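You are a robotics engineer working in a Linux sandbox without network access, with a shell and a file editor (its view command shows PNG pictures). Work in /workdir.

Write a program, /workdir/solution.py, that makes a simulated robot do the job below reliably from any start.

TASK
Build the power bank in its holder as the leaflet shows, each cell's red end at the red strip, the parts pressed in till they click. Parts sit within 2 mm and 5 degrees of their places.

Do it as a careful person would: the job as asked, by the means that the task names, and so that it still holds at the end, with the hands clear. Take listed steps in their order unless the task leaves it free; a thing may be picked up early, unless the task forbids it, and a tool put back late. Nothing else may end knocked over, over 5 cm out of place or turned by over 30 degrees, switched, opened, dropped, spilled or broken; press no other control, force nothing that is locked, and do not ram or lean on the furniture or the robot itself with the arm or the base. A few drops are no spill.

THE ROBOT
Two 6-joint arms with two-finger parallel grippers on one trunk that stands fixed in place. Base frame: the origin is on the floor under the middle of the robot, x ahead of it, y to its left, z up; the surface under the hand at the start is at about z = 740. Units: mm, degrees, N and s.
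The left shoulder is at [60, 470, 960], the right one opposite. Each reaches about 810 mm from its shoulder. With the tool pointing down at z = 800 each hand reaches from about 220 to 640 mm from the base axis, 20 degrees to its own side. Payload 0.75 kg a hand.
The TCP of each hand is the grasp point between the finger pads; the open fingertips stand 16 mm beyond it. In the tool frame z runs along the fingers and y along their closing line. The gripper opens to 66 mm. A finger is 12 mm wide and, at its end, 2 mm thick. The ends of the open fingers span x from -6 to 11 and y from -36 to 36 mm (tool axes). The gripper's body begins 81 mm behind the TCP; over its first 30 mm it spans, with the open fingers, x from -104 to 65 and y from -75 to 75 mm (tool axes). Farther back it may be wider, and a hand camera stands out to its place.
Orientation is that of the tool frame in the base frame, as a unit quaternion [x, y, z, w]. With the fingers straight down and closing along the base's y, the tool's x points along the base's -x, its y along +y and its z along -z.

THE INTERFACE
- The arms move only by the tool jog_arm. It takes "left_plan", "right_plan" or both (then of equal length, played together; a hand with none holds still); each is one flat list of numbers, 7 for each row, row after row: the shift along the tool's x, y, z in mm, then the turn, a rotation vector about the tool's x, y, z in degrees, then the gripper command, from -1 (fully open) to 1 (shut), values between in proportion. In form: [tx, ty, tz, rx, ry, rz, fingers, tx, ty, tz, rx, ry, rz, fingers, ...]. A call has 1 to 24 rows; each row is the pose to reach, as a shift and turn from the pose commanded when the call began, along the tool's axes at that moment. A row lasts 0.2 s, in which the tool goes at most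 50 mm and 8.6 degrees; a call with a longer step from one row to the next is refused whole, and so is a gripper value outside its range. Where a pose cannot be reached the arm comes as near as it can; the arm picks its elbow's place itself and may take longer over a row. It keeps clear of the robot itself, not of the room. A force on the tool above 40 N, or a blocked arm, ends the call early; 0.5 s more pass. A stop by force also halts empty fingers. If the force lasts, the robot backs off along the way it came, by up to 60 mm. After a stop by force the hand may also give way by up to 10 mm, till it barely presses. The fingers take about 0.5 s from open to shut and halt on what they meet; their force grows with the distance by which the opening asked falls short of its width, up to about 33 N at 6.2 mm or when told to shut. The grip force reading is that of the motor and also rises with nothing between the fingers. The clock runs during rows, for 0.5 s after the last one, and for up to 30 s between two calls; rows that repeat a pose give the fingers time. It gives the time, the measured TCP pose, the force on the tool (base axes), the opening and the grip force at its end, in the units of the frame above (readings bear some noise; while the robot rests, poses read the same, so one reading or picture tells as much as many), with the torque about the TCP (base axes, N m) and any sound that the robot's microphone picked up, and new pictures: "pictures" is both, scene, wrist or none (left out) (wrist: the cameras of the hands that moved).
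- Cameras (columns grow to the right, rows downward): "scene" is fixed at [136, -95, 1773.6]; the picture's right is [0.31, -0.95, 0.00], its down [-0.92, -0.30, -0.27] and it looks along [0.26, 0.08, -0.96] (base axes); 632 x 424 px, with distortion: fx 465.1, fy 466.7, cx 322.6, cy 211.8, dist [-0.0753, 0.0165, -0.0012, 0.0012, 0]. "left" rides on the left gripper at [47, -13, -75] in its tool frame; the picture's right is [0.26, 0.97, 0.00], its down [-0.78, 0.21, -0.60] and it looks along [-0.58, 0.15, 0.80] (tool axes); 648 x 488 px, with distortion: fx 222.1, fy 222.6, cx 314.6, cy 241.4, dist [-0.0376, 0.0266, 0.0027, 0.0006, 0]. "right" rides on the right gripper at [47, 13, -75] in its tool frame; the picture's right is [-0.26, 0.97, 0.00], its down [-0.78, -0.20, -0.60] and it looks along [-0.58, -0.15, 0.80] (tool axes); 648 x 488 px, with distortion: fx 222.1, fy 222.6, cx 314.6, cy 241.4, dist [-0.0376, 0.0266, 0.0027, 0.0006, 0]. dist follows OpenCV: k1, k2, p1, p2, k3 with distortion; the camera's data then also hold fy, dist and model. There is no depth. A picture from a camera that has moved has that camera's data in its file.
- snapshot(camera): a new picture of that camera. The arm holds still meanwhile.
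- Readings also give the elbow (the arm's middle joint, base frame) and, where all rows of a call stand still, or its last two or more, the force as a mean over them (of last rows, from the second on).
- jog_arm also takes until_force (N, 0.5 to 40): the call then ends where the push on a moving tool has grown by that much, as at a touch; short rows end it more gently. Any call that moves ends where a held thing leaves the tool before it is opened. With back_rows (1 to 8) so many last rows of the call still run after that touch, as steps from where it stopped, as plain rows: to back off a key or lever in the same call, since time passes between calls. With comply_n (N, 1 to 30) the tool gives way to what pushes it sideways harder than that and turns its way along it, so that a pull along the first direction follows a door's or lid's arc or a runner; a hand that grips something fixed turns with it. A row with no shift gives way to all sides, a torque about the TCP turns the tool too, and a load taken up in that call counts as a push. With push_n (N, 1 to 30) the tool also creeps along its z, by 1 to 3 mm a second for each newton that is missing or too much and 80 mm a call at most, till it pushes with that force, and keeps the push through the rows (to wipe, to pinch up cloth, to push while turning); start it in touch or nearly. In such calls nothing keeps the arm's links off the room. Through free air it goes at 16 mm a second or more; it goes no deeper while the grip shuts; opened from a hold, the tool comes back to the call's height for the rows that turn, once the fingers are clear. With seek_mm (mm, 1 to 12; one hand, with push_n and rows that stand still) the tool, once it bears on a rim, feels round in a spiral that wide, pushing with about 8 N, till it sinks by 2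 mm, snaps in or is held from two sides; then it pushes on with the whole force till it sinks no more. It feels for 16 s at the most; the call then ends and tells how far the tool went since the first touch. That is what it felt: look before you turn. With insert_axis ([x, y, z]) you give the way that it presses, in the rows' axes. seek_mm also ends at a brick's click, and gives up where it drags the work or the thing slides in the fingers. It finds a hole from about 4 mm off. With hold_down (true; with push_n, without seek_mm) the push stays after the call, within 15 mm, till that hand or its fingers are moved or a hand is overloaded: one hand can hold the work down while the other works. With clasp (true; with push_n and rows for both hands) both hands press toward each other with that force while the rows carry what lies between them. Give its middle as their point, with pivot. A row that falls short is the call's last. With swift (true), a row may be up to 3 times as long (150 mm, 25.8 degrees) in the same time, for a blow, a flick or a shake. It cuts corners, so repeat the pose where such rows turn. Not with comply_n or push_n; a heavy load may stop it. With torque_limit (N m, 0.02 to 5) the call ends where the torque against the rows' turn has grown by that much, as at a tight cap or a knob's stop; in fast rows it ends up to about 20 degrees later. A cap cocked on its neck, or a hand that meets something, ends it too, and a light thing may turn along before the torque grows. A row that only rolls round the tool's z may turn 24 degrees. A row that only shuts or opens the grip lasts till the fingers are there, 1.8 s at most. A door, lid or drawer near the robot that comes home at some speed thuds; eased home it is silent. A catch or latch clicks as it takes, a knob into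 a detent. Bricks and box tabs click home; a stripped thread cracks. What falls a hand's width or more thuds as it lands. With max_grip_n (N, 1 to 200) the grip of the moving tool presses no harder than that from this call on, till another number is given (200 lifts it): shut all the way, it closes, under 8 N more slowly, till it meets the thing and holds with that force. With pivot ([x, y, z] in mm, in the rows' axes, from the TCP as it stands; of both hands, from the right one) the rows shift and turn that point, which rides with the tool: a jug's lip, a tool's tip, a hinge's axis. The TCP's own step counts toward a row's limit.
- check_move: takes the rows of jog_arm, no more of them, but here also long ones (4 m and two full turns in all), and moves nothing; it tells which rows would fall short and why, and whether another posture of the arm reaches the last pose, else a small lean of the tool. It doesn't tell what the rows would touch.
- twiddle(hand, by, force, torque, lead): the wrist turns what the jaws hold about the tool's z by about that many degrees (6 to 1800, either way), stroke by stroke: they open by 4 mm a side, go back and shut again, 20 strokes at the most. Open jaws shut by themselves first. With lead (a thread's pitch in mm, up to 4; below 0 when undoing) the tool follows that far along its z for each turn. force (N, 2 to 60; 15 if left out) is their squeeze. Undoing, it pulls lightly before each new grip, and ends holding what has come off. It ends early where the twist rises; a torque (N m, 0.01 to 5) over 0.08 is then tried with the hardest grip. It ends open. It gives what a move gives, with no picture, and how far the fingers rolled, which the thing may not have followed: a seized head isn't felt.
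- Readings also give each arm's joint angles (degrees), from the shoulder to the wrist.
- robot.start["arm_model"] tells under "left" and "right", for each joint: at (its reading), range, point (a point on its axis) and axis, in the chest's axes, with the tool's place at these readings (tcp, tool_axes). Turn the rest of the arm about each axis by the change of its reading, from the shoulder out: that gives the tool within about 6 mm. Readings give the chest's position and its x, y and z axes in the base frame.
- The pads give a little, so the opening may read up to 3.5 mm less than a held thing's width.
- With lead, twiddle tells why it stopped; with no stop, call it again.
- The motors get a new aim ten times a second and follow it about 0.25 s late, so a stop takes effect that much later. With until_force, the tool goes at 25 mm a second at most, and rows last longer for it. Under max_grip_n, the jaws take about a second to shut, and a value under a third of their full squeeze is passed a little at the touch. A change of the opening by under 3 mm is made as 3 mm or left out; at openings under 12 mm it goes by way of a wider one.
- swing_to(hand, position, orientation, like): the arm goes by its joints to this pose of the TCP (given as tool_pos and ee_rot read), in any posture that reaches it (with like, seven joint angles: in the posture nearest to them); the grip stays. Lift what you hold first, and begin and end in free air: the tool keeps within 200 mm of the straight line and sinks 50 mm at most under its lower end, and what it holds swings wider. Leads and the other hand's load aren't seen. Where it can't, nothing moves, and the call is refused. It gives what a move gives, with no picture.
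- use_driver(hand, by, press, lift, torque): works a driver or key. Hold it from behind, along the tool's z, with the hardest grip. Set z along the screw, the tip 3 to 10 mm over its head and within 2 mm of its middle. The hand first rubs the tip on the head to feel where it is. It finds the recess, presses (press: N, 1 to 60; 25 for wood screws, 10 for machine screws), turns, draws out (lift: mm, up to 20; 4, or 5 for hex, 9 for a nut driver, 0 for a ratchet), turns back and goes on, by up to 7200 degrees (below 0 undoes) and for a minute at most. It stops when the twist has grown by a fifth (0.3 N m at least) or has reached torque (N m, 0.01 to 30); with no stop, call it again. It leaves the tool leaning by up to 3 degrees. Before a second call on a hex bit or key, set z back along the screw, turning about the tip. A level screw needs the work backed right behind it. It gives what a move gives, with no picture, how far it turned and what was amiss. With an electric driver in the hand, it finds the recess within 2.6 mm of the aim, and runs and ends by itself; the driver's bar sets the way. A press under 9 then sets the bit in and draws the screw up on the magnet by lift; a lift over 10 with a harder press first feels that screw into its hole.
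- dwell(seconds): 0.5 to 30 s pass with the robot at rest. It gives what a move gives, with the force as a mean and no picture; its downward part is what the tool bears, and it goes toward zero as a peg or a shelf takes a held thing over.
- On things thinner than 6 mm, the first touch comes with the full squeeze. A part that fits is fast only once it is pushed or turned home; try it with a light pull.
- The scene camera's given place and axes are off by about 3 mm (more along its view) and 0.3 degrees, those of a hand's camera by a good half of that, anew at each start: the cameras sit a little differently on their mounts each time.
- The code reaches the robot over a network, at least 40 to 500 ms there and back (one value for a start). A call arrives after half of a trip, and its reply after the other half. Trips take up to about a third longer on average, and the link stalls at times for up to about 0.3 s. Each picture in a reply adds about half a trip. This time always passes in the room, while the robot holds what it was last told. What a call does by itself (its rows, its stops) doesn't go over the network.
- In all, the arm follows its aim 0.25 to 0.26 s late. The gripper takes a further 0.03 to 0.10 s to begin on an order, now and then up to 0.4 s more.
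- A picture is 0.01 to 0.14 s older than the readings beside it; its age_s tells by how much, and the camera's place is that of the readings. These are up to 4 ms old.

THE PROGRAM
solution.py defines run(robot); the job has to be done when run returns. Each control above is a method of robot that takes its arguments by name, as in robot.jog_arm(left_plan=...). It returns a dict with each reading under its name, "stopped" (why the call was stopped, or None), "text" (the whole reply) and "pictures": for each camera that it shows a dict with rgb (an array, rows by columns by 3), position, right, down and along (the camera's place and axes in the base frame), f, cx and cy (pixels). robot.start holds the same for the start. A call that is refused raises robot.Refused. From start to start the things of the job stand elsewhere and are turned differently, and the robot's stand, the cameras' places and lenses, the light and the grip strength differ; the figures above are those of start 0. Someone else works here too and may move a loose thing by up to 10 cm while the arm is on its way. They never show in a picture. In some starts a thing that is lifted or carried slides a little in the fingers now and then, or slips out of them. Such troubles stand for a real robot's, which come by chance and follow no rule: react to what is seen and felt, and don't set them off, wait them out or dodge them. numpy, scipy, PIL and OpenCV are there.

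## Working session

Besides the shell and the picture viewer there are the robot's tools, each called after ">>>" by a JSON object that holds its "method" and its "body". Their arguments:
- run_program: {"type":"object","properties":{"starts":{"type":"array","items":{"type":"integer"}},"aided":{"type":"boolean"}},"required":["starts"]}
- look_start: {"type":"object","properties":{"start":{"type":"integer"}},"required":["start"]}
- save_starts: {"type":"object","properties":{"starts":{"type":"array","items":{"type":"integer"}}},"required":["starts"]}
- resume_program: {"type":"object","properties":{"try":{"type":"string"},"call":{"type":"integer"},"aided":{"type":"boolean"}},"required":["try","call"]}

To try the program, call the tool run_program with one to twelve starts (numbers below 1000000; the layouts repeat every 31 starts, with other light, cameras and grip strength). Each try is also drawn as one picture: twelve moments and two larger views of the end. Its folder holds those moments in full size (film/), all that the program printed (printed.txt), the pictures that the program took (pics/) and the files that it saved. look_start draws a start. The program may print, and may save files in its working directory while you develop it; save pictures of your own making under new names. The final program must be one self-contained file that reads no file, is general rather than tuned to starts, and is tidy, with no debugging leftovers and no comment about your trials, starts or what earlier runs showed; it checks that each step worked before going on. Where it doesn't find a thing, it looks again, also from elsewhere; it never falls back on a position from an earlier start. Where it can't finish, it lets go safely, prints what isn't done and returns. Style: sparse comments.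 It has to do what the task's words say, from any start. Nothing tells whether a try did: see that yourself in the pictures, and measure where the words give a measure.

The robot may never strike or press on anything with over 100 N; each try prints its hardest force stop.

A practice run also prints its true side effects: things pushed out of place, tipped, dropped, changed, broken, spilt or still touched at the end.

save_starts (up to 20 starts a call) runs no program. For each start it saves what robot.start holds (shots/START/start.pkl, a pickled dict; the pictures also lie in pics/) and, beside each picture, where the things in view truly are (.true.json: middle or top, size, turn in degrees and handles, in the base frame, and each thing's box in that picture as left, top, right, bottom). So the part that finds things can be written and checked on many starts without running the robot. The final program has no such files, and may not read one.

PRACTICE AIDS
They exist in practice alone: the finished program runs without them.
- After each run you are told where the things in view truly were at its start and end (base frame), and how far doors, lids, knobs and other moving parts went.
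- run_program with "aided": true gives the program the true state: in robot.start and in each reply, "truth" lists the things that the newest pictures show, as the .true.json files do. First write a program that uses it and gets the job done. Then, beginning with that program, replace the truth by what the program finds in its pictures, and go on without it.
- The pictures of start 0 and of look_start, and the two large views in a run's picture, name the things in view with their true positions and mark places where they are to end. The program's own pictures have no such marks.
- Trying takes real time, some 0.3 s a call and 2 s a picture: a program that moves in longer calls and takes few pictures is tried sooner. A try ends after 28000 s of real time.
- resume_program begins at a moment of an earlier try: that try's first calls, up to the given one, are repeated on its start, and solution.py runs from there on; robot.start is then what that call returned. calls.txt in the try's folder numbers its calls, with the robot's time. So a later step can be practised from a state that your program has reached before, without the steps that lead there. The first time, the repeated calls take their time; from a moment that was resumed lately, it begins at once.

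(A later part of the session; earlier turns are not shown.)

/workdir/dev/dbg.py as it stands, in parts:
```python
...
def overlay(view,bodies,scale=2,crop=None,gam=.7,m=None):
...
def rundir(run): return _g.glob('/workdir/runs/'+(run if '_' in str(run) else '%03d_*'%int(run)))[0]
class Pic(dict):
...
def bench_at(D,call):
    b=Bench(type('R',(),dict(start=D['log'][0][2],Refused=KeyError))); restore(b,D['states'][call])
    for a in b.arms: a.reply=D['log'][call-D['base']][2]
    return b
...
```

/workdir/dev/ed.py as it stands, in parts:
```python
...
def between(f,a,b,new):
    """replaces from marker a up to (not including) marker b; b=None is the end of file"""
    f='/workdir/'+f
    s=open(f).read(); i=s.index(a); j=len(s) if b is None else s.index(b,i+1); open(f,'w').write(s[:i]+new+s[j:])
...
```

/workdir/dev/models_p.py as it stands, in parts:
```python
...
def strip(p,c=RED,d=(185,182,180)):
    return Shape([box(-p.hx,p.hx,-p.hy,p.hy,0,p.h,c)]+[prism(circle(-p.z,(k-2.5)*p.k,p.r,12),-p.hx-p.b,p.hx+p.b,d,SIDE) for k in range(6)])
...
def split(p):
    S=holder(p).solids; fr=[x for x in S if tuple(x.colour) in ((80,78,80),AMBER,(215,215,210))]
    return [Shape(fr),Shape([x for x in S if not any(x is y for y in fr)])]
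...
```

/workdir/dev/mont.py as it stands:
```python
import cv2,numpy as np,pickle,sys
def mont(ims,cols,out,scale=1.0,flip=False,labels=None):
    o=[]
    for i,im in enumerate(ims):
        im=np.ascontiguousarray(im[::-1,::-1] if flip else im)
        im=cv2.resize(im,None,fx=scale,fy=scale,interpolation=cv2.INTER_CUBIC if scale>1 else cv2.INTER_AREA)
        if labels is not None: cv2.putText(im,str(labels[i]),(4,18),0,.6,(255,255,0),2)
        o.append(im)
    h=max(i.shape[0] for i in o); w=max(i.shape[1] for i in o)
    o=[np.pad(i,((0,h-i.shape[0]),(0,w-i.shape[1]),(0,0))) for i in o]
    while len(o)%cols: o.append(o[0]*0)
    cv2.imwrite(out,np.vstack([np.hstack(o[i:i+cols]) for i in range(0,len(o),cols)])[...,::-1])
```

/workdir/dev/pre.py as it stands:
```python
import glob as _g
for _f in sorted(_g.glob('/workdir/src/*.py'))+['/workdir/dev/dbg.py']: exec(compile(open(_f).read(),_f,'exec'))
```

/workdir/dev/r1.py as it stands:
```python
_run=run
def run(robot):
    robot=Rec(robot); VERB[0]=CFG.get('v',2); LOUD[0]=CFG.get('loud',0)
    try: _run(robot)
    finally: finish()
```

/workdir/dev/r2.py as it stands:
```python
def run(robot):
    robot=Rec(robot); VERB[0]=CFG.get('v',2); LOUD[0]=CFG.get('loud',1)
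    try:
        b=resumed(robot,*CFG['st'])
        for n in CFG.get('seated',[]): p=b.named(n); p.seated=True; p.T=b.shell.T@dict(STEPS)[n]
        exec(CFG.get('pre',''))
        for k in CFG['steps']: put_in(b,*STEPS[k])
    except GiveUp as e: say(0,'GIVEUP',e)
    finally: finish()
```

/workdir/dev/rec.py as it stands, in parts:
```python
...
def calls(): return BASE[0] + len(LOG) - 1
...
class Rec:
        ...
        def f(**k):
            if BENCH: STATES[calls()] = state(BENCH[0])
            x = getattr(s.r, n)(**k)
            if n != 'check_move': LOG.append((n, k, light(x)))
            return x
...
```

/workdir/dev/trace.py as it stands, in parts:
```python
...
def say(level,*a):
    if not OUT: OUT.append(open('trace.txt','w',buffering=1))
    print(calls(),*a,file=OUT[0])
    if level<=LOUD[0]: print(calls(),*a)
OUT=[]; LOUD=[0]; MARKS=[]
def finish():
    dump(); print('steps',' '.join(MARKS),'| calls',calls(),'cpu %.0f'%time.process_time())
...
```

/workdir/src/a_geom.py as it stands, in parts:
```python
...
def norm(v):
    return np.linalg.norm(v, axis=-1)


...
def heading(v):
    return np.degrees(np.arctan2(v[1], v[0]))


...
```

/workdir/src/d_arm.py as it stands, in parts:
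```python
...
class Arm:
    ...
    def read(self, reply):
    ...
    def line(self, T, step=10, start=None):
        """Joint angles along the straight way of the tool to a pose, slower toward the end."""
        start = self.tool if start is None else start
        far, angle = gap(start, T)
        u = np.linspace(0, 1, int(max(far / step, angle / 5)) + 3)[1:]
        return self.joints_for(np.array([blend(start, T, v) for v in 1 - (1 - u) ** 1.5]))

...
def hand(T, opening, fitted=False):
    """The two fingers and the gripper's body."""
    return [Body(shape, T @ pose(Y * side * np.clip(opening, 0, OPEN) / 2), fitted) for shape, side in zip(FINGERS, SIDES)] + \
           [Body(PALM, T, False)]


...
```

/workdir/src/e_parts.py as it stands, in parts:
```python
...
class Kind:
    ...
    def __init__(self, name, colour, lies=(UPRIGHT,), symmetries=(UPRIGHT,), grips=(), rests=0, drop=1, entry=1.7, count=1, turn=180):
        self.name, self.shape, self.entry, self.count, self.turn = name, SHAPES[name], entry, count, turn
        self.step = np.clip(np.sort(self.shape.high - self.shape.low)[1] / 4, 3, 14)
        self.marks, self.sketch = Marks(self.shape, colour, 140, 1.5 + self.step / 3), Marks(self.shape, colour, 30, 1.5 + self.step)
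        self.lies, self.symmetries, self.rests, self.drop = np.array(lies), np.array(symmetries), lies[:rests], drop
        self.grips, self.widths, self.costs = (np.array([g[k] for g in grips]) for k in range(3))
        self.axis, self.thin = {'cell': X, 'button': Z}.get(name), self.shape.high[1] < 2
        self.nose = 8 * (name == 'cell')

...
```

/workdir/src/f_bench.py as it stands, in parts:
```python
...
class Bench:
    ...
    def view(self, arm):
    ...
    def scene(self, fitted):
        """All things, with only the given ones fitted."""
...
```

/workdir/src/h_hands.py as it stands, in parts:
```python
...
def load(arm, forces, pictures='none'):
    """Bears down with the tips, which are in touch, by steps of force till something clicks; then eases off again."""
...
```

>>> {"method": "run_program", "body": {"starts": [0,1,3,5,6,8], "aided": true}}

```text
start 0: the program crashed; ended at 180 s after 44 calls; force stops 0; side effects: pb board is still touched; picture: runs/051_start0/film.png
truly, at the start (base frame, mm): red contact strip middle [578.0, 150.0, 754.0], turned -90.0 degrees; white contact strip middle [532.0, 150.0, 754.0], turned -90.0 degrees; protection board middle [436.0, -268.0, 754.0], turned -80.0 degrees; round cell middle [286.0, 220.0, 753.0], turned 79.0 degrees; round cell middle [376.0, 128.0, 757.0], turned 56.0 degrees; round cell middle [281.0, 99.0, 749.0], turned -178.0 degrees; round cell middle [433.0, 259.0, 749.0], turned -89.0 degrees; round cell middle [453.0, 150.0, 755.0], turned -90.0 degrees; round cell middle [398.0, 47.0, 749.0], turned -78.0 degrees; charger board middle [424.0, -354.0, 759.0], turned -84.0 degrees; charge gauge middle [594.0, -186.0, 745.0], turned 37.0 degrees; power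 button middle [577.0, -67.0, 744.0], turned 90.0 degrees; torch module middle [627.0, -104.0, 745.0], turned 94.0 degrees; upper shell middle [321.0, -87.0, 767.0], turned -102.0 degrees; thumb nut middle [400.0, 295.0, 758.0], turned -90.0 degrees; rubber cushion middle [448.0, 295.0, 755.0], turned -90.0 degrees
truly, at the end (base frame, mm): red contact strip middle [578.0, 150.0, 754.0], turned -90.0 degrees; white contact strip middle [532.0, 150.0, 754.0], turned -90.0 degrees; protection board middle [436.0, -268.0, 754.0], turned -80.0 degrees; round cell middle [286.0, 220.0, 753.0], turned 79.0 degrees; round cell middle [376.0, 128.0, 757.0], turned 56.0 degrees; round cell middle [281.0, 99.0, 749.0], turned -178.0 degrees; round cell middle [433.0, 259.0, 749.0], turned -89.0 degrees; round cell middle [453.0, 150.0, 755.0], turned -90.0 degrees; round cell middle [398.0, 47.0, 749.0], turned -78.0 degrees; charger board middle [483.0, -157.0, 789.0], turned -90.0 degrees; charge gauge middle [594.0, -186.0, 745.0], turned 37.0 degrees; torch module middle [627.0, -104.0, 745.0], turned 94.0 degrees; upper shell middle [321.0, -87.0, 767.0], turned -102.0 degrees; lower shell middle [485.0, -85.0, 762.0], turned -90.0 degrees; parts board middle [321.0, -87.0, 756.0], turned -100.0 degrees; parts board middle [371.0, -315.0, 747.0], turned -80.0 degrees
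steps  | calls 44 cpu 55
Traceback (most recent call last):
  File "solution.py", line 2112, in run
    try: _run(robot)
         ~~~~^^^^^^^
  File "solution.py", line 1995, in run
    put_in(bench, *left[0])
    ~~~~~~^^^^^^^^^^^^^^^^^
  File "solution.py", line 2061, in g
    try: r=f(*a,**k)
           ~^^^^^^^^
  File "solution.py", line 1968, in put_in
    {'pick': pick, 'rest': rest, 'pass': hand_over, 'seat': seat}[steps[0].what](bench, part, steps[0])
    ~~~~~~~~~~~~~~~~~~~~~~~~~~~~~~~~~~~~~~~~~~~~~~~~~~~~~~~~~~~~~~~~~~~~~~~~~~~~^^^^^^^^^^^^^^^^^^^^^^^
  File "solution.py", line 2061, in g
    try: r=f(*a,**k)
           ~^^^^^^^^
  File "solution.py", line 1705, in seat
    way = way_in(part, place, drop, np.sign(place[0, 3] - bench.shell.T[0, 3]))
  File "solution.py", line 1682, in way_in
    stops = [entry + 2.5, entry - 3] + [drop - 1] * part.kind.thin
                                       ~~~~~~~~~~~^~~~~~~~~~~~~~~~
TypeError: can't multiply sequence by non-int of type 'numpy.bool'

start 1: the program crashed; ended at 306 s after 74 calls; force stops 0; side effects: pb board is still touched; picture: runs/051_start1/film.png
truly, at the start (base frame, mm): red contact strip middle [629.0, 192.0, 754.0], turned -88.0 degrees; white contact strip middle [584.0, 190.0, 754.0], turned -89.0 degrees; protection board middle [549.0, -252.0, 754.0], turned -93.0 degrees; round cell middle [322.0, 288.0, 749.0], turned 17.0 degrees; round cell middle [406.0, 186.0, 755.0], turned 92.0 degrees; round cell middle [326.0, 115.0, 749.0], turned -14.0 degrees; round cell middle [570.0, 248.0, 755.0], turned 165.0 degrees; round cell middle [504.0, 189.0, 755.0], turned -88.0 degrees; round cell middle [530.0, 132.0, 757.0], turned 66.0 degrees; charger board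 middle [518.0, -333.0, 759.0], turned -97.0 degrees; charge gauge middle [393.0, -233.0, 751.0], turned -158.0 degrees; power button middle [671.0, -176.0, 744.0], turned -121.0 degrees; torch module middle [338.0, -197.0, 745.0], turned 87.0 degrees; upper shell middle [415.0, -78.0, 767.0], turned -81.0 degrees; parts board middle [511.0, 189.0, 746.0], turned -88.0 degrees; thumb nut middle [450.0, 345.0, 758.0], turned -90.0 degrees
truly, at the end (base frame, mm): white contact strip middle [584.0, 190.0, 754.0], turned -89.0 degrees; protection board middle [550.0, -252.0, 754.0], turned -93.0 degrees; round cell middle [322.0, 288.0, 749.0], turned 17.0 degrees; round cell middle [406.0, 186.0, 755.0], turned 92.0 degrees; round cell middle [326.0, 115.0, 749.0], turned -14.0 degrees; round cell middle [570.0, 248.0, 755.0], turned 165.0 degrees; round cell middle [504.0, 189.0, 755.0], turned -88.0 degrees; round cell middle [530.0, 132.0, 757.0], turned 66.0 degrees; charger board middle [533.0, -106.0, 786.0], turned -90.0 degrees; charge gauge middle [393.0, -233.0, 751.0], turned -157.0 degrees; power button middle [671.0, -176.0, 744.0], turned -121.0 degrees; torch module middle [338.0, -197.0, 745.0], turned 87.0 degrees; upper shell middle [415.0, -78.0, 767.0], turned -81.0 degrees; lower shell middle [535.0, -35.0, 762.0], turned -90.0 degrees; parts board middle [415.0, -78.0, 756.0], turned -79.0 degrees; parts board middle [476.0, -283.0, 747.0], turned -93.0 degrees
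steps  | calls 74 cpu 88
Traceback (most recent call last):
  File "solution.py", line 2112, in run
    try: _run(robot)
         ~~~~^^^^^^^
  File "solution.py", line 1995, in run
    put_in(bench, *left[0])
    ~~~~~~^^^^^^^^^^^^^^^^^
  File "solution.py", line 2061, in g
    try: r=f(*a,**k)
           ~^^^^^^^^
  File "solution.py", line 1968, in put_in
    {'pick': pick, 'rest': rest, 'pass': hand_over, 'seat': seat}[steps[0].what](bench, part, steps[0])
    ~~~~~~~~~~~~~~~~~~~~~~~~~~~~~~~~~~~~~~~~~~~~~~~~~~~~~~~~~~~~~~~~~~~~~~~~~~~~^^^^^^^^^^^^^^^^^^^^^^^
  File "solution.py", line 2061, in g
    try: r=f(*a,**k)
           ~^^^^^^^^
  File "solution.py", line 1705, in seat
    way = way_in(part, place, drop, np.sign(place[0, 3] - bench.shell.T[0, 3]))
  File "solution.py", line 1682, in way_in
    stops = [entry + 2.5, entry - 3] + [drop - 1] * part.kind.thin
                                       ~~~~~~~~~~~^~~~~~~~~~~~~~~~
TypeError: can't multiply sequence by non-int of type 'numpy.bool'

start 3: the program ran to its end; ended at 442 s after 78 calls; force stops 0; side effects: none; picture: runs/051_start3/film.png
truly, at the start (base frame, mm): red contact strip middle [628.0, 200.0, 754.0], turned -90.0 degrees; white contact strip middle [582.0, 200.0, 754.0], turned -90.0 degrees; protection board middle [628.0, -230.0, 754.0], turned -85.0 degrees; round cell middle [408.0, 280.0, 755.0], turned 79.0 degrees; round cell middle [321.0, 249.0, 749.0], turned 86.0 degrees; round cell middle [320.0, 136.0, 749.0], turned 176.0 degrees; round cell middle [503.0, 254.0, 755.0], turned -90.0 degrees; round cell middle [444.0, 185.0, 755.0], turned -65.0 degrees; round cell middle [502.0, 89.0, 749.0], turned -67.0 degrees; charger board middle [609.0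, -315.0, 759.0], turned -89.0 degrees; charge gauge middle [644.0, -74.0, 745.0], turned -68.0 degrees; power button middle [645.0, -171.0, 744.0], turned 98.0 degrees; torch module middle [421.0, -223.0, 745.0], turned -37.0 degrees; upper shell middle [375.0, -78.0, 767.0], turned -98.0 degrees; parts board middle [375.0, -78.0, 756.0], turned -96.0 degrees; lower shell middle [535.0, -35.0, 762.0], turned -90.0 degrees
truly, at the end (base frame, mm): red contact strip middle [628.0, 200.0, 754.0], turned -90.0 degrees; white contact strip middle [582.0, 200.0, 754.0], turned -90.0 degrees; protection board middle [628.0, -230.0, 754.0], turned -85.0 degrees; round cell middle [408.0, 280.0, 755.0], turned 79.0 degrees; round cell middle [321.0, 249.0, 749.0], turned 86.0 degrees; round cell middle [320.0, 136.0, 749.0], turned 176.0 degrees; round cell middle [502.0, 89.0, 749.0], turned -67.0 degrees; charger board middle [609.0, -315.0, 759.0], turned -89.0 degrees; torch module middle [421.0, -223.0, 745.0], turned -37.0 degrees; upper shell middle [375.0, -78.0, 767.0], turned -98.0 degrees; thumb nut middle [450.0, 395.0, 758.0], turned -90.0 degrees; rubber cushion middle [498.0, 445.0, 755.0], turned -90.0 degrees; rubber cushion middle [498.0, 395.0, 755.0], turned -90.0 degrees; stop peg middle [542.0, 445.0, 760.0], turned -90.0 degrees; stop peg middle [542.0, 395.0, 760.0], turned -90.0 degrees; rubber cushion middle [498.0, 345.0, 755.0], turned -90.0 degrees
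Stopped, since no charger was found. Not put in: charger, torch, gauge, button, guard, red strip, white strip, cell, cell, cell, cell, cell, cell, lid.
steps  | calls 78 cpu 213

start 5: the program crashed; ended at 248 s after 55 calls; force stops 0; side effects: pb board is still touched; picture: runs/051_start5/film.png
truly, at the start (base frame, mm): red contact strip middle [573.0, 317.0, 754.0], turned -89.0 degrees; white contact strip middle [527.0, 316.0, 754.0], turned -89.0 degrees; protection board middle [504.0, -122.0, 754.0], turned -86.0 degrees; round cell middle [315.0, 386.0, 755.0], turned 179.0 degrees; round cell middle [350.0, 314.0, 755.0], turned 91.0 degrees; round cell middle [408.0, 205.0, 752.0], turned -9.0 degrees; round cell middle [447.0, 370.0, 755.0], turned -89.0 degrees; round cell middle [448.0, 316.0, 755.0], turned -89.0 degrees; round cell middle [449.0, 262.0, 755.0], turned 91.0 degrees; charger board middle [483.0, -207.0, 759.0], turned -89.0 degrees; charge gauge middle [357.0, -254.0, 751.0], turned -84.0 degrees; power button middle [379.0, 144.0, 744.0], turned -172.0 degrees; torch module middle [570.0, -53.0, 745.0], turned 115.0 degrees; upper shell middle [299.0, 108.0, 767.0], turned -95.0 degrees; thumb nut middle [400.0, 445.0, 758.0], turned -90.0 degrees; parts board middle [455.0, 315.0, 746.0], turned -89.0 degrees
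truly, at the end (base frame, mm): red contact strip middle [573.0, 317.0, 754.0], turned -89.0 degrees; white contact strip middle [527.0, 316.0, 754.0], turned -89.0 degrees; protection board middle [504.0, -122.0, 755.0], turned -86.0 degrees; round cell middle [315.0, 386.0, 755.0], turned 179.0 degrees; round cell middle [350.0, 314.0, 755.0], turned 91.0 degrees; round cell middle [408.0, 205.0, 752.0], turned -9.0 degrees; round cell middle [447.0, 370.0, 755.0], turned -89.0 degrees; round cell middle [448.0, 316.0, 755.0], turned -89.0 degrees; round cell middle [449.0, 262.0, 755.0], turned 91.0 degrees; charger board middle [482.0, -8.0, 787.0], turned -90.0 degrees; charge gauge middle [358.0, -254.0, 751.0], turned -86.0 degrees; power button middle [379.0, 144.0, 744.0], turned -172.0 degrees; upper shell middle [299.0, 108.0, 767.0], turned -95.0 degrees; lower shell middle [485.0, 65.0, 762.0], turned -90.0 degrees; parts board middle [435.0, -163.0, 747.0], turned -86.0 degrees; parts board middle [299.0, 108.0, 756.0], turned -93.0 degrees
steps  | calls 55 cpu 71
Traceback (most recent call last):
  File "solution.py", line 2112, in run
    try: _run(robot)
         ~~~~^^^^^^^
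  File "solution.py", line 1995, in run
    put_in(bench, *left[0])
    ~~~~~~^^^^^^^^^^^^^^^^^
  File "solution.py", line 2061, in g
    try: r=f(*a,**k)
           ~^^^^^^^^
  File "solution.py", line 1968, in put_in
    {'pick': pick, 'rest': rest, 'pass': hand_over, 'seat': seat}[steps[0].what](bench, part, steps[0])
    ~~~~~~~~~~~~~~~~~~~~~~~~~~~~~~~~~~~~~~~~~~~~~~~~~~~~~~~~~~~~~~~~~~~~~~~~~~~~^^^^^^^^^^^^^^^^^^^^^^^
  File "solution.py", line 2061, in g
    try: r=f(*a,**k)
           ~^^^^^^^^
  File "solution.py", line 1705, in seat
    way = way_in(part, place, drop, np.sign(place[0, 3] - bench.shell.T[0, 3]))
  File "solution.py", line 1682, in way_in
    stops = [entry + 2.5, entry - 3] + [drop - 1] * part.kind.thin
                                       ~~~~~~~~~~~^~~~~~~~~~~~~~~~
TypeError: can't multiply sequence by non-int of type 'numpy.bool'

start 6: the program crashed; ended at 190 s after 48 calls; force stops 0; side effects: pb board is still touched; picture: runs/051_start6/film.png
truly, at the start (base frame, mm): red contact strip middle [648.0, 206.0, 754.0], turned -86.0 degrees; white contact strip middle [602.0, 203.0, 754.0], turned -86.0 degrees; protection board middle [611.0, -220.0, 754.0], turned -84.0 degrees; round cell middle [413.0, 305.0, 749.0], turned 101.0 degrees; round cell middle [335.0, 213.0, 749.0], turned 5.0 degrees; round cell middle [413.0, 151.0, 757.0], turned -136.0 degrees; round cell middle [520.0, 253.0, 755.0], turned -86.0 degrees; round cell middle [523.0, 199.0, 755.0], turned -86.0 degrees; round cell middle [559.0, 113.0, 755.0], turned -176.0 degrees; charger board middle [592.0, -305.0, 759.0], turned -88.0 degrees; charge gauge middle [458.0, 20.0, 745.0], turned 123.0 degrees; power button middle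 [599.0, -340.0, 750.0], turned 76.0 degrees; torch module middle [457.0, -202.0, 751.0], turned 28.0 degrees; upper shell middle [353.0, -16.0, 767.0], turned -87.0 degrees; gold phone middle [415.0, 822.0, 758.0], turned 2.0 degrees; orange pad middle [415.0, 918.0, 757.0], turned 2.0 degrees
truly, at the end (base frame, mm): red contact strip middle [648.0, 206.0, 754.0], turned -86.0 degrees; white contact strip middle [602.0, 203.0, 754.0], turned -86.0 degrees; round cell middle [413.0, 305.0, 749.0], turned 101.0 degrees; round cell middle [335.0, 213.0, 749.0], turned 5.0 degrees; round cell middle [413.0, 151.0, 757.0], turned -136.0 degrees; round cell middle [520.0, 253.0, 755.0], turned -86.0 degrees; round cell middle [523.0, 199.0, 755.0], turned -86.0 degrees; round cell middle [559.0, 113.0, 755.0], turned -176.0 degrees; charger board middle [532.0, -103.0, 788.0], turned -90.0 degrees; charge gauge middle [458.0, 20.0, 745.0], turned 123.0 degrees; torch module middle [457.0, -202.0, 751.0], turned 28.0 degrees; upper shell middle [353.0, -16.0, 767.0], turned -87.0 degrees; lower shell middle [535.0, -35.0, 762.0], turned -90.0 degrees; parts board middle [543.0, -262.0, 747.0], turned -84.0 degrees; parts board middle [353.0, -16.0, 756.0], turned -85.0 degrees; thumb nut middle [450.0, 495.0, 758.0], turned -90.0 degrees
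steps  | calls 48 cpu 62
Traceback (most recent call last):
  File "solution.py", line 2112, in run
    try: _run(robot)
         ~~~~^^^^^^^
  File "solution.py", line 1995, in run
    put_in(bench, *left[0])
    ~~~~~~^^^^^^^^^^^^^^^^^
  File "solution.py", line 2061, in g
    try: r=f(*a,**k)
           ~^^^^^^^^
  File "solution.py", line 1968, in put_in
    {'pick': pick, 'rest': rest, 'pass': hand_over, 'seat': seat}[steps[0].what](bench, part, steps[0])
    ~~~~~~~~~~~~~~~~~~~~~~~~~~~~~~~~~~~~~~~~~~~~~~~~~~~~~~~~~~~~~~~~~~~~~~~~~~~~^^^^^^^^^^^^^^^^^^^^^^^
  File "solution.py", line 2061, in g
    try: r=f(*a,**k)
           ~^^^^^^^^
  File "solution.py", line 1705, in seat
    way = way_in(part, place, drop, np.sign(place[0, 3] - bench.shell.T[0, 3]))
  File "solution.py", line 1682, in way_in
    stops = [entry + 2.5, entry - 3] + [drop - 1] * part.kind.thin
                                       ~~~~~~~~~~~^~~~~~~~~~~~~~~~
TypeError: can't multiply sequence by non-int of type 'numpy.bool'

start 8: the program crashed; ended at 281 s after 66 calls; force stops 0; side effects: pb board is still touched; picture: runs/051_start8/film.png
truly, at the start (base frame, mm): red contact strip middle [628.0, 200.0, 754.0], turned -90.0 degrees; white contact strip middle [582.0, 200.0, 754.0], turned -90.0 degrees; protection board middle [595.0, -254.0, 754.0], turned -95.0 degrees; round cell middle [334.0, 251.0, 752.0], turned -127.0 degrees; round cell middle [405.0, 200.0, 755.0], turned 90.0 degrees; round cell middle [334.0, 157.0, 749.0], turned -27.0 degrees; round cell middle [503.0, 254.0, 755.0], turned -90.0 degrees; round cell middle [503.0, 200.0, 755.0], turned -90.0 degrees; round cell middle [515.0, 112.0, 755.0], turned 27.0 degrees; charger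 board middle [561.0, -335.0, 759.0], turned -99.0 degrees; charge gauge middle [362.0, -150.0, 745.0], turned -149.0 degrees; power button middle [425.0, 23.0, 744.0], turned -166.0 degrees; torch module middle [640.0, -108.0, 745.0], turned 40.0 degrees; upper shell middle [348.0, -18.0, 767.0], turned -98.0 degrees; parts board middle [348.0, -18.0, 756.0], turned -96.0 degrees; thumb nut middle [450.0, 345.0, 758.0], turned -90.0 degrees
truly, at the end (base frame, mm): red contact strip middle [628.0, 200.0, 754.0], turned -90.0 degrees; white contact strip middle [582.0, 200.0, 754.0], turned -90.0 degrees; protection board middle [595.0, -254.0, 754.0], turned -95.0 degrees; round cell middle [334.0, 251.0, 752.0], turned -127.0 degrees; round cell middle [405.0, 200.0, 755.0], turned 90.0 degrees; round cell middle [334.0, 157.0, 749.0], turned -27.0 degrees; round cell middle [503.0, 254.0, 755.0], turned -90.0 degrees; round cell middle [503.0, 200.0, 755.0], turned -90.0 degrees; round cell middle [515.0, 112.0, 755.0], turned 27.0 degrees; charger board middle [532.0, -104.0, 786.0], turned -90.0 degrees; charge gauge middle [362.0, -150.0, 745.0], turned -149.0 degrees; power button middle [425.0, 23.0, 744.0], turned -166.0 degrees; torch module middle [640.0, -108.0, 745.0], turned 40.0 degrees; upper shell middle [348.0, -18.0, 767.0], turned -98.0 degrees; lower shell middle [535.0, -35.0, 762.0], turned -90.0 degrees; parts board middle [521.0, -283.0, 747.0], turned -95.0 degrees
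steps  | calls 66 cpu 84
Traceback (most recent call last):
  File "solution.py", line 2112, in run
    try: _run(robot)
         ~~~~^^^^^^^
  File "solution.py", line 1995, in run
    put_in(bench, *left[0])
    ~~~~~~^^^^^^^^^^^^^^^^^
  File "solution.py", line 2061, in g
    try: r=f(*a,**k)
           ~^^^^^^^^
  File "solution.py", line 1968, in put_in
    {'pick': pick, 'rest': rest, 'pass': hand_over, 'seat': seat}[steps[0].what](bench, part, steps[0])
    ~~~~~~~~~~~~~~~~~~~~~~~~~~~~~~~~~~~~~~~~~~~~~~~~~~~~~~~~~~~~~~~~~~~~~~~~~~~~^^^^^^^^^^^^^^^^^^^^^^^
  File "solution.py", line 2061, in g
    try: r=f(*a,**k)
           ~^^^^^^^^
  File "solution.py", line 1705, in seat
    way = way_in(part, place, drop, np.sign(place[0, 3] - bench.shell.T[0, 3]))
  File "solution.py", line 1682, in way_in
    stops = [entry + 2.5, entry - 3] + [drop - 1] * part.kind.thin
                                       ~~~~~~~~~~~^~~~~~~~~~~~~~~~
TypeError: can't multiply sequence by non-int of type 'numpy.bool'
```

```bash
cd /workdir && ./e <<'EOF'
sub(E,"self.shape.high[1] < 2","bool(self.shape.high[1] < 2)")
sub('dev/r1.py',"    finally: finish()","    except Exception: crash()\n    finally: finish()")
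sub('dev/r2.py',"    finally: finish()","    except Exception: crash()\n    finally: finish()")
sub('dev/trace.py',"def finish():","""def crash():
    import traceback; t=traceback.format_exc(); say(9,t); print('CRASH',calls(),' / '.join(l.strip()[:150] for l in t.splitlines()[-6:] if '^^' not in l))
def finish():""")
EOF
cat > /tmp/st.py <<'EOF'
# st.py run_dirs... : first stock against the truth
import sys,re,glob,json,pickle,numpy as np
NAMES={'red contact strip':'red s','white contact strip':'white','protection board':'guard','round cell':'cell','charger board':'charg','charge gauge':'gauge','power button':'butto','torch module':'torch','upper shell':'lid'}
for d in sorted(sum([glob.glob('/workdir/runs/'+a+'*') for a in sys.argv[1:]],[])):
    D=pickle.load(open(d+'/log.pkl','rb')); line=next((l for l in open(d+'/trace.txt') if 'STOCK' in l),None)
    if not line: continue
    call=int(line.split()[0]); S=pickle.load(open(d+'/states.pkl','rb'))[call]
    T={}
    for n,k,r in D['log'][:call+1]:
        for t in r.get('truth',[]):
            if t['name'] in NAMES: T[(NAMES[t['name']],)+tuple(np.round(np.array(t['centre'])/4))]=(NAMES[t['name']],np.array(t['centre']))
            if t['name']=='lower shell': off=S['holder'][:3,3]+(0,0,22)-t['centre']
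    found=[(m[0].strip(),float(m[1]),np.array(m[2].split(),float)-off) for m in re.findall(r'([a-z ]+) (\d\.\d\d) \[([^\]]*)\]',line.split('STOCK')[1])]
    miss=[(n,c) for n,c in T.values() if not any(f[0]==n and np.linalg.norm(f[2]-c)<14 for f in found)]
    false=[(f[0],f[1],f[2].round()) for f in found if f[0] in NAMES.values() and not any(f[0]==n and np.linalg.norm(f[2]-c)<14 for n,c in T.values())]
    print(d[-11:],'missed',*miss,'false',*false,'trays',[f[0] for f in found if f[0] not in NAMES.values()],'low',[(f[0],f[1]) for f in found if f[1]<.75])
EOF
python /tmp/st.py 051; cut -c1-330 runs/051_start3/trace.txt | grep -v look | head -20
```

```text
/051_start0 missed false trays ['long', 'short'] low [('charg', 0.73), ('guard', 0.61)]
/051_start1 missed ('cell', array([322., 288., 749.])) ('cell', array([570., 248., 755.])) ('charg', array([ 518., -333.,  759.])) false trays ['long', 'short'] low [('guard', 0.67)]
/051_start3 missed ('red s', array([628., 200., 754.])) ('white', array([582., 200., 754.])) ('guard', array([ 628., -230.,  754.])) ('cell', array([408., 280., 755.])) ('cell', array([321., 249., 749.])) ('cell', array([320., 136., 749.])) ('cell', array([503., 254., 755.])) ('cell', array([444., 185., 755.])) ('cell', array([502.,  89., 749.])) ('charg', array([ 609., -315.,  759.])) ('gauge', array([644., -74., 745.])) ('butto', array([ 645., -171.,  744.])) ('torch', array([ 421., -223.,  745.])) ('lid', array([375., -78., 767.])) false ('lid', 0.7, array([378., -92., 765.])) ('cell', 1.02, array([500., 214., 749.])) ('cell', 0.99, array([329., 202., 746.])) ('cell', 0.94, array([444., 137., 753.])) ('cell', 0.75, array([416., 236., 754.])) ('cell', 0.73, array([447., 137., 757.])) ('cell', 0.58, array([336., 202., 746.])) ('red s', 0.6, array([633.,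 146., 750.])) ('white', 0.78, array([585., 159., 751.])) ('torch', 0.79, array([ 422., -248.,  742.])) ('butto', 0.93, array([ 648., -192.,  748.])) ('gauge', 0.54, array([ 660., -358.,  744.])) trays ['long', 'short'] low [('lid', 0.7), ('cell', 0.73), ('cell', 0.58), ('red s', 0.6), ('gauge', 0.54)]
/051_start5 missed ('guard', array([ 504., -122.,  754.])) ('charg', array([ 483., -207.,  759.])) false trays ['long', 'short'] low []
/051_start6 missed ('guard', array([ 611., -220.,  754.])) false trays ['long', 'short'] low [('charg', 0.68)]
/051_start8 missed ('guard', array([ 595., -254.,  754.])) ('charg', array([ 561., -335.,  759.])) false trays ['long', 'short'] low []
34 STOCK long  0.93 [520 182 745] | short 0.96 [471 183 747] | lid 0.70 [381 -64 765] | cell 1.02 [503 242 749] | cell 0.99 [332 230 746] | cell 0.94 [447 165 753] | cell 0.75 [419 264 754] | cell 0.73 [450 165 757] | cell 0.58 [339 230 746] | red s 0.60 [636 174 750] | white 0.78 [588 187 751] | torch 0.79 [ 425 -220  742] | bu
44 STOCK long  0.99 [521 182 744] | short 0.97 [471 183 747] | lid 0.69 [380 -64 765] | cell 1.01 [503 241 749] | cell 0.97 [331 230 746] | cell 0.68 [447 164 754] | cell 0.75 [419 264 754] | cell 0.76 [449 168 758] | cell 0.57 [339 230 746] | red s 0.94 [633 174 740] | white 0.59 [588 187 750] | torch 0.76 [ 424 -220  742] | bu
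54 STOCK long  0.66 [520 181 742] | short 0.83 [472 181 745] | lid 0.60 [377 -54 761] | cell 0.51 [502 241 749] | cell 0.80 [332 228 746] | cell 0.57 [447 163 752] | cell 0.80 [419 262 752] | cell 0.50 [450 164 758] | cell 0.52 [339 228 746] | torch 0.64 [ 429 -218  739] | butto 0.36 [ 652 -165  747]
64 STOCK long  0.58 [521 181 743] | short 0.62 [476 180 750] | cell 0.64 [504 243 744] | cell 0.66 [332 230 745] | cell 0.48 [419 264 753] | cell 0.47 [449 167 760] | lid 0.55 [400 -61 763] | cell 0.73 [334 229 745] | red s 0.77 [634 186 748] | white 0.80 [587 181 761] | torch 0.53 [ 452 -245  752] | butto 0.74 [581  75 749]
75 STOCK long  0.97 [524 182 748] | short 0.57 [476 184 749] | cell 0.74 [504 237 750] | cell 1.09 [328 230 752] | cell 1.15 [424 266 757] | cell 0.82 [454 168 759] | cell 0.64 [329 228 748] | red s 0.46 [635 185 749] | white 0.53 [592 179 762] | cell 1.21 [424 266 759] | torch 0.62 [ 434 -206  735] | butto 0.81 [581   6 746]
```

```bash
cd /workdir && cat > /tmp/c1.py <<'EOF'
exec(open('/workdir/dev/pre.py').read())
D=load(sys.argv[1]); ims=[];lab=[]
for c in range(1,35):
    n,k,r=D['log'][c]; S=D['states'].get(c)
    if S and r.get('pictures'): print(c,list(r['pictures']),len(S['sight']),S['holder'][:3,3].round(1),'%.1f'%heading(S['holder'][:3,0]),*[a['error'][:6].round(1) for a in S['arms']], *[a['mount'][:3,3].round(1) for a in S['arms']])
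for c in map(int,sys.argv[2].split(',')):
    b=bench_at(D,c)
    for A in b.arms:
        if A.side in A.reply['pictures']:
            v=b.view(A); ims.append(overlay(v,b.scene([b.holder,b.shell]+b.parts)+hand(A.tool,A.opening,True)[:2],1)[::-1,::-1]); lab.append(c)
mont(ims,3,'/tmp/v.png',labels=lab)
EOF
python /tmp/c1.py 051_start3 12,14,16,20,23,26
```

```text
3 ['left'] 0 [520.   0. 740.] 0.0 [0. 0. 0. 0. 0. 0.] [0. 0. 0. 0. 0. 0.] [ 47.1 -12.5 -75.5] [ 47.   12.5 -76.1]
4 ['left'] 0 [520.   0. 740.] 0.0 [0. 0. 0. 0. 0. 0.] [0. 0. 0. 0. 0. 0.] [ 47.1 -12.5 -75.5] [ 47.   12.5 -76.1]
5 ['left'] 0 [520.   0. 740.] 0.0 [0. 0. 0. 0. 0. 0.] [0. 0. 0. 0. 0. 0.] [ 47.  -12.8 -76.3] [ 47.   12.5 -76.1]
8 ['right'] 0 [520.   0. 740.] 0.0 [0. 0. 0. 0. 0. 0.] [0. 0. 0. 0. 0. 0.] [ 47.  -12.8 -76.3] [ 47.   12.5 -76.1]
9 ['right'] 0 [520.   0. 740.] 0.0 [0. 0. 0. 0. 0. 0.] [0. 0. 0. 0. 0. 0.] [ 47.  -12.8 -76.3] [ 47.   12.5 -76.1]
10 ['right'] 0 [520.   0. 740.] 0.0 [0. 0. 0. 0. 0. 0.] [0. 0. 0. 0. 0. 0.] [ 47.  -12.8 -76.3] [ 47.6  12.9 -74.7]
11 ['left'] 1 [534.7  10.2 740. ] 4.6 [-0.2 -0.  -0.1 -1.6 -1.6  0.9] [-0. -0.  0. -0. -0.  0.] [ 47.  -12.8 -76.3] [ 47.6  12.9 -74.7]
12 ['left'] 1 [534.7  10.2 740. ] 4.6 [-0.2 -0.  -0.1 -1.6 -1.6  0.9] [-0. -0.  0. -0. -0.  0.] [ 47.  -12.8 -76.3] [ 47.6  12.9 -74.7]
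13 ['left'] 2 [531.2  -0.  740. ] -0.5 [ 0.3 -0.4  0.6 -4.1 -1.8  7.2] [ 0. -0.  0.  0. -0. -0.] [ 47.  -12.8 -76.3] [ 47.6  12.9 -74.7]
14 ['left'] 3 [529.2  -1.7 740. ] -1.2 [ 0.3  0.   0.6 -4.6 -2.1  8.1] [-0.  0.  0.  0. -0.  0.] [ 47.  -12.8 -76.3] [ 47.6  12.9 -74.7]
15 ['left'] 3 [529.2  -1.7 740. ] -1.2 [ 0.3  0.   0.6 -4.6 -2.1  8.1] [-0.  0.  0.  0. -0.  0.] [ 47.  -12.8 -76.3] [ 47.6  12.9 -74.7]
16 ['left'] 4 [531.1  -3.3 740. ] -0.8 [ 0.4  0.4  0.5 -4.9 -2.1  7.9] [ 0.  0. -0.  0. -0. -0.] [ 47.  -12.8 -76.3] [ 47.6  12.9 -74.7]
17 ['left'] 5 [532.8  -3.3 740. ] -0.6 [ 0.4  0.5  0.1 -4.9 -2.1  7.8] [ 0.  0. -0. -0. -0. -0.] [ 47.  -12.8 -76.3] [ 47.6  12.9 -74.7]
19 ['right'] 6 [530.   -6.6 740. ] -0.9 [ 0.1  0.6 -0.  -4.9 -2.1  7.7] [ 0.1  0.2 -0.3  1.   0.5  8. ] [ 47.  -12.8 -76.3] [ 47.6  12.9 -74.7]
20 ['right'] 7 [527.8  -9.8 740. ] -1.0 [-0.3  0.7 -0.3 -4.8 -2.   7.5] [-0.1  0.1  0.2  1.   1.5  8. ] [ 47.  -12.8 -76.3] [ 47.6  12.9 -74.7]
21 ['right'] 8 [538.1  -2.1 740. ] 0.9 [ 0.8  0.6 -1.3 -4.8 -2.   6.7] [-0.4  4.8 -2.3  3.3  2.6  4.2] [ 47.  -12.8 -76.3] [ 47.6  12.9 -74.7]
22 ['right'] 9 [539.5  -3.9 740. ] 1.3 [ 0.8  1.1 -2.  -4.7 -1.7  6.2] [-0.2  4.3 -2.4  2.5  2.5  4.5] [ 47.  -12.8 -76.3] [ 47.6  12.9 -74.7]
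23 ['right'] 10 [536.8  -9.4 740. ] 1.4 [ 0.2  1.3 -2.7 -4.6 -1.6  5.7] [-0.6  5.9 -1.7  2.5  0.8  4.1] [ 47.  -12.8 -76.3] [ 47.6  12.9 -74.7]
24 ['right'] 11 [537.7  -7.2 740. ] 1.4 [ 0.5  1.1 -2.4 -4.7 -1.7  5.9] [-0.6  5.  -1.1  2.5  1.3  4.1] [ 47.  -12.8 -76.3] [ 47.6  12.9 -74.7]
26 ['left'] 11 [537.7  -7.2 740. ] 1.4 [ 0.5  1.1 -2.4 -4.7 -1.7  5.9] [-0.6  5.  -1.1  2.5  1.3  4.1] [ 47.  -12.8 -76.3] [ 47.6  12.9 -74.7]
27 ['left'] 11 [537.7  -7.2 740. ] 1.4 [ 0.5  1.1 -2.4 -4.7 -1.7  5.9] [-0.6  5.  -1.1  2.5  1.3  4.1] [ 47.  -12.8 -76.3] [ 47.6  12.9 -74.7]
28 ['left'] 11 [537.7  -7.2 740. ] 1.4 [ 0.5  1.1 -2.4 -4.7 -1.7  5.9] [-0.6  5.  -1.1  2.5  1.3  4.1] [ 47.  -12.8 -76.3] [ 47.6  12.9 -74.7]
29 ['left'] 11 [537.7  -7.2 740. ] 1.4 [ 0.5  1.1 -2.4 -4.7 -1.7  5.9] [-0.6  5.  -1.1  2.5  1.3  4.1] [ 47.  -12.8 -76.3] [ 47.6  12.9 -74.7]
31 ['right'] 11 [537.7  -7.2 740. ] 1.4 [ 0.5  1.1 -2.4 -4.7 -1.7  5.9] [-0.6  5.  -1.1  2.5  1.3  4.1] [ 47.  -12.8 -76.3] [ 47.6  12.9 -74.7]
32 ['right'] 11 [537.7  -7.2 740. ] 1.4 [ 0.5  1.1 -2.4 -4.7 -1.7  5.9] [-0.6  5.  -1.1  2.5  1.3  4.1] [ 47.  -12.8 -76.3] [ 47.6  12.9 -74.7]
33 ['right'] 11 [537.7  -7.2 740. ] 1.4 [ 0.5  1.1 -2.4 -4.7 -1.7  5.9] [-0.6  5.  -1.1  2.5  1.3  4.1] [ 47.  -12.8 -76.3] [ 47.6  12.9 -74.7]
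34 ['right'] 11 [537.7  -7.2 740. ] 1.4 [ 0.5  1.1 -2.4 -4.7 -1.7  5.9] [-0.6  5.  -1.1  2.5  1.3  4.1] [ 47.  -12.8 -76.3] [ 47.6  12.9 -74.7][ WARN:0@0.540] global loadsave.cpp:275 findDecoder imread_('/workdir/runs/051_start3/pics/012_left.png'): can't open/read file: check file path/integrity
Traceback (most recent call last):
  File "/tmp/c1.py", line 10, in <module>
    v=b.view(A); ims.append(overlay(v,b.scene([b.holder,b.shell]+b.parts)+hand(A.tool,A.opening,True)[:2],1)[::-1,::-1]); lab.append(c)
  File "/workdir/src/f_bench.py", line 116, in view
    view = View(arm.reply['pictures'][arm.side], arm.camera_at(arm.q), arm.gain, hands)
  File "/workdir/src/c_vision.py", line 28, in __init__
    self.gain = white_balance(picture['rgb'], gain)
                              ~~~~~~~^^^^^^^
  File "/workdir/dev/dbg.py", line 72, in __getitem__
    return (cv2.imread(s.file)[...,::-1].copy() if v is None else cv2.imdecode(v,1) if v.ndim<3 else v) if k=='rgb' else v
            ~~~~~~~~~~~~~~~~~~^^^^^^^^^^
TypeError: 'NoneType' object is not subscriptable
```

View /tmp/v.png

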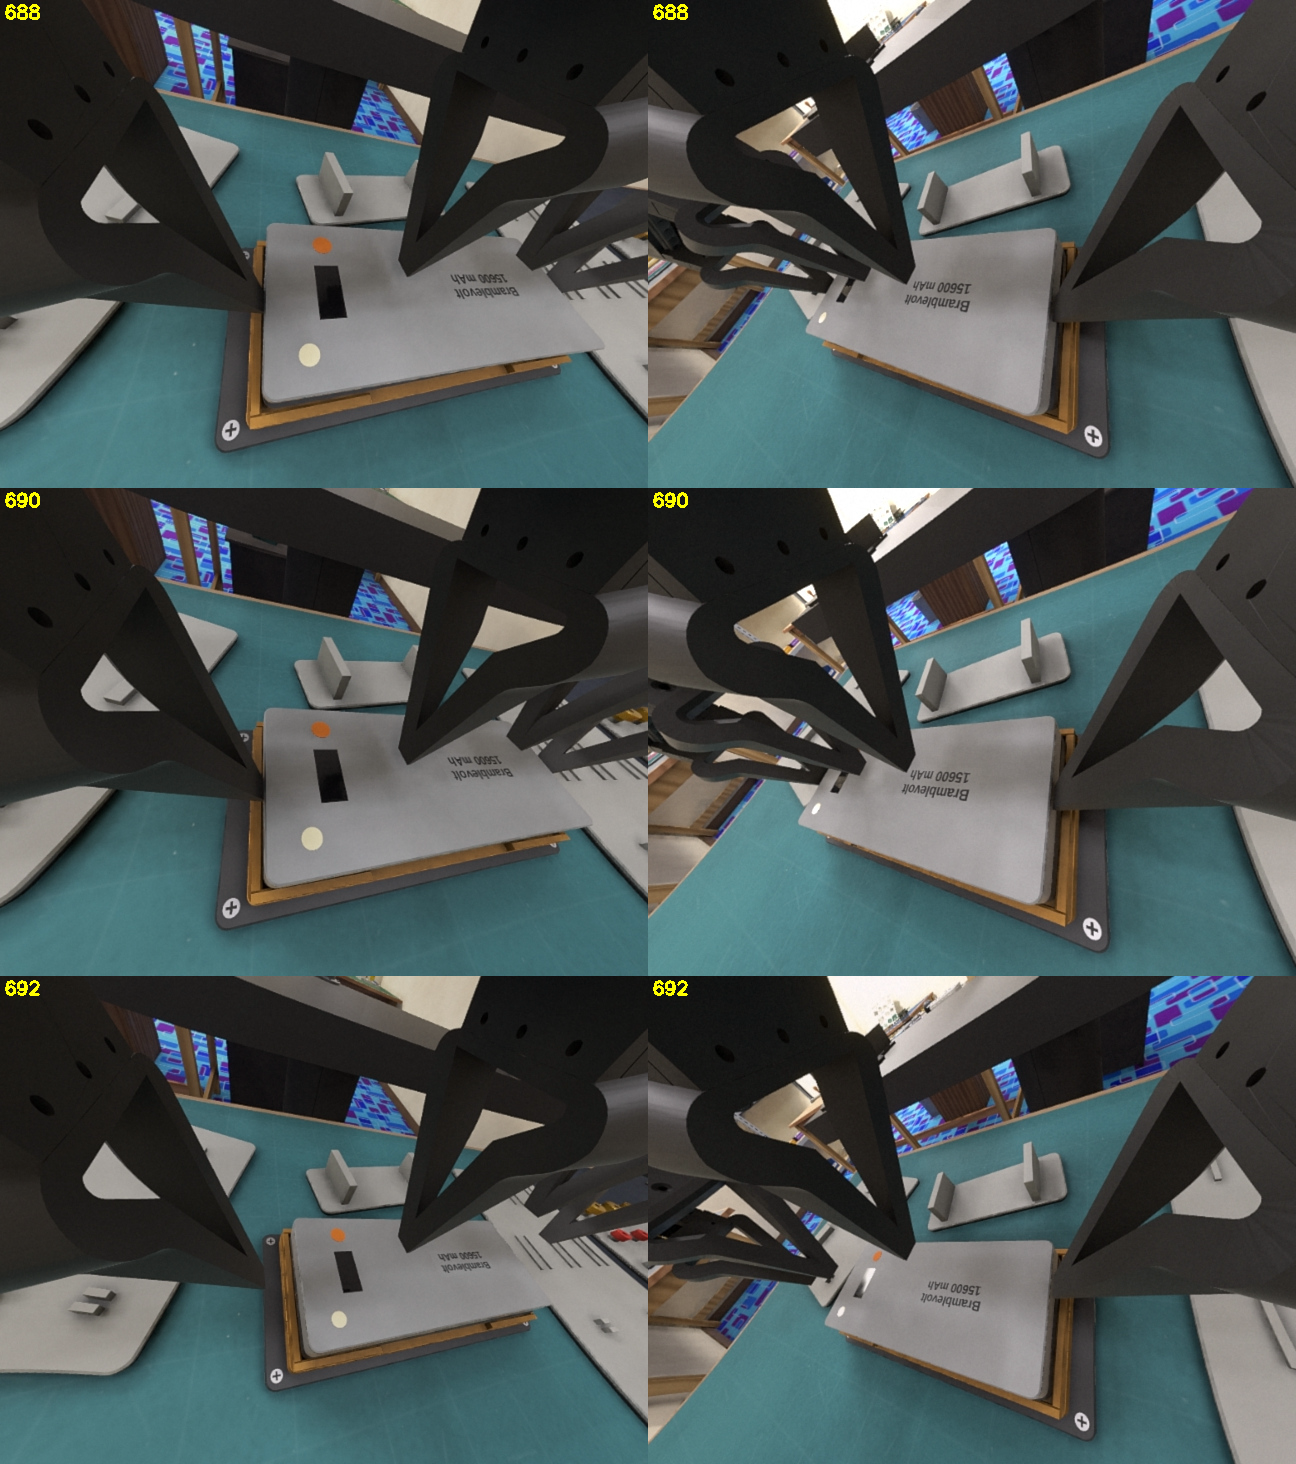

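```bash
cd /workdir && ls runs/051_start3/pics | grep png | tr '\n' ' '; echo; ls runs/051_start0/pics | grep png | tr '\n' ' '; echo;  ls runs/041_start7/pics | grep png | tr '\n' ' '
```

```text
000_left.png 000_right.png 000_scene.png 004_left.png 005_left.png 006_left.png 011_right.png 012_right.png 013_right.png 015_left.png 017_left.png 018_left.png 020_left.png 021_left.png 023_left.png 024_left.png 028_right.png 030_right.png 031_right.png 033_right.png 034_right.png 036_right.png 039_left.png 040_left.png 042_left.png 043_left.png 046_right.png 048_right.png 049_right.png 051_right.png 054_left.png 055_left.png 056_left.png 058_left.png 060_right.png 062_right.png 063_right.png 064_right.png 068_left.png 069_left.png 070_left.png 072_left.png 074_right.png 076_right.png 077_right.png 078_right.png 082_left.png 083_left.png 084_left.png 085_left.png 088_right.png 089_right.png 090_right.png 092_right.png 095_left.png 096_left.png 097_left.png 098_left.png 102_right.png 103_right.png 104_right.png 105_right.png 
000_left.png 000_right.png 000_scene.png 003_left.png 005_left.png 006_left.png 010_right.png 011_right.png 012_right.png 013_left.png 015_left.png 016_left.png 018_left.png 020_left.png 021_left.png 023_left.png 026_right.png 028_right.png 029_right.png 031_right.png 032_right.png 034_right.png 037_left.png 039_left.png 040_left.png 042_left.png 045_right.png 046_right.png 048_right.png 049_right.png 051_right.png 053_right.png 054_right.png 061_right.png 062_right.png 
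517_left.png 518_left.png 519_left.png 526_left.png 527_left.png 536_right.png 537_right.png 542_right.png 543_right.png 544_right.png 548_right.png 550_right.png 555_right.png 566_left.png 567_left.png 568_left.png 575_left.png 577_left.png 584_right.png 585_right.png 590_right.png 591_right.png 592_right.png 596_right.png 598_right.png 602_right.png 615_left.png 616_left.png 617_left.png 624_left.png 625_left.png 626_left.png 630_left.png 632_left.png 636_left.png 647_left.png 649_left.png 650_left.png 656_left.png 658_left.png 659_left.png 661_left.png 665_left.png 669_left.png 680_left.png 681_left.png 682_left.png 686_left.png 687_left.png 688_left.png 692_left.png 697_left.png 701_left.png 711_left.png 715_left.png 716_left.png 723_left.png 726_left.png 727_left.png 729_left.png 731_left.png 735_left.png 
```

```bash
cd /workdir && ./e <<'EOF'
between('dev/dbg.py',"    for i,(_,_,r) in enumerate(D['log']):\n        for c,p in r.get","    if os.path.exists","""    files={c:sorted(_g.glob(rundir(run)+'/pics/*_%s.png'%c),key=lambda f:int(f.split('/')[-1].split('_')[0])) for c in ('left','right','scene')}
    for i,(_,_,r) in list(enumerate(D['log']))[::-1]:
        for c,p in r.get('pictures',{}).items():
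            r['pictures'][c]=p=Pic(p); p.file=files[c].pop() if files[c] else None
""")
EOF
sed -i 's/^    if S and r.get/    if len(sys.argv)>3 and S and r.get/' /tmp/c1.py; python /tmp/c1.py 051_start3 11,13,16,19,21,24
```

```text
(no output)
```

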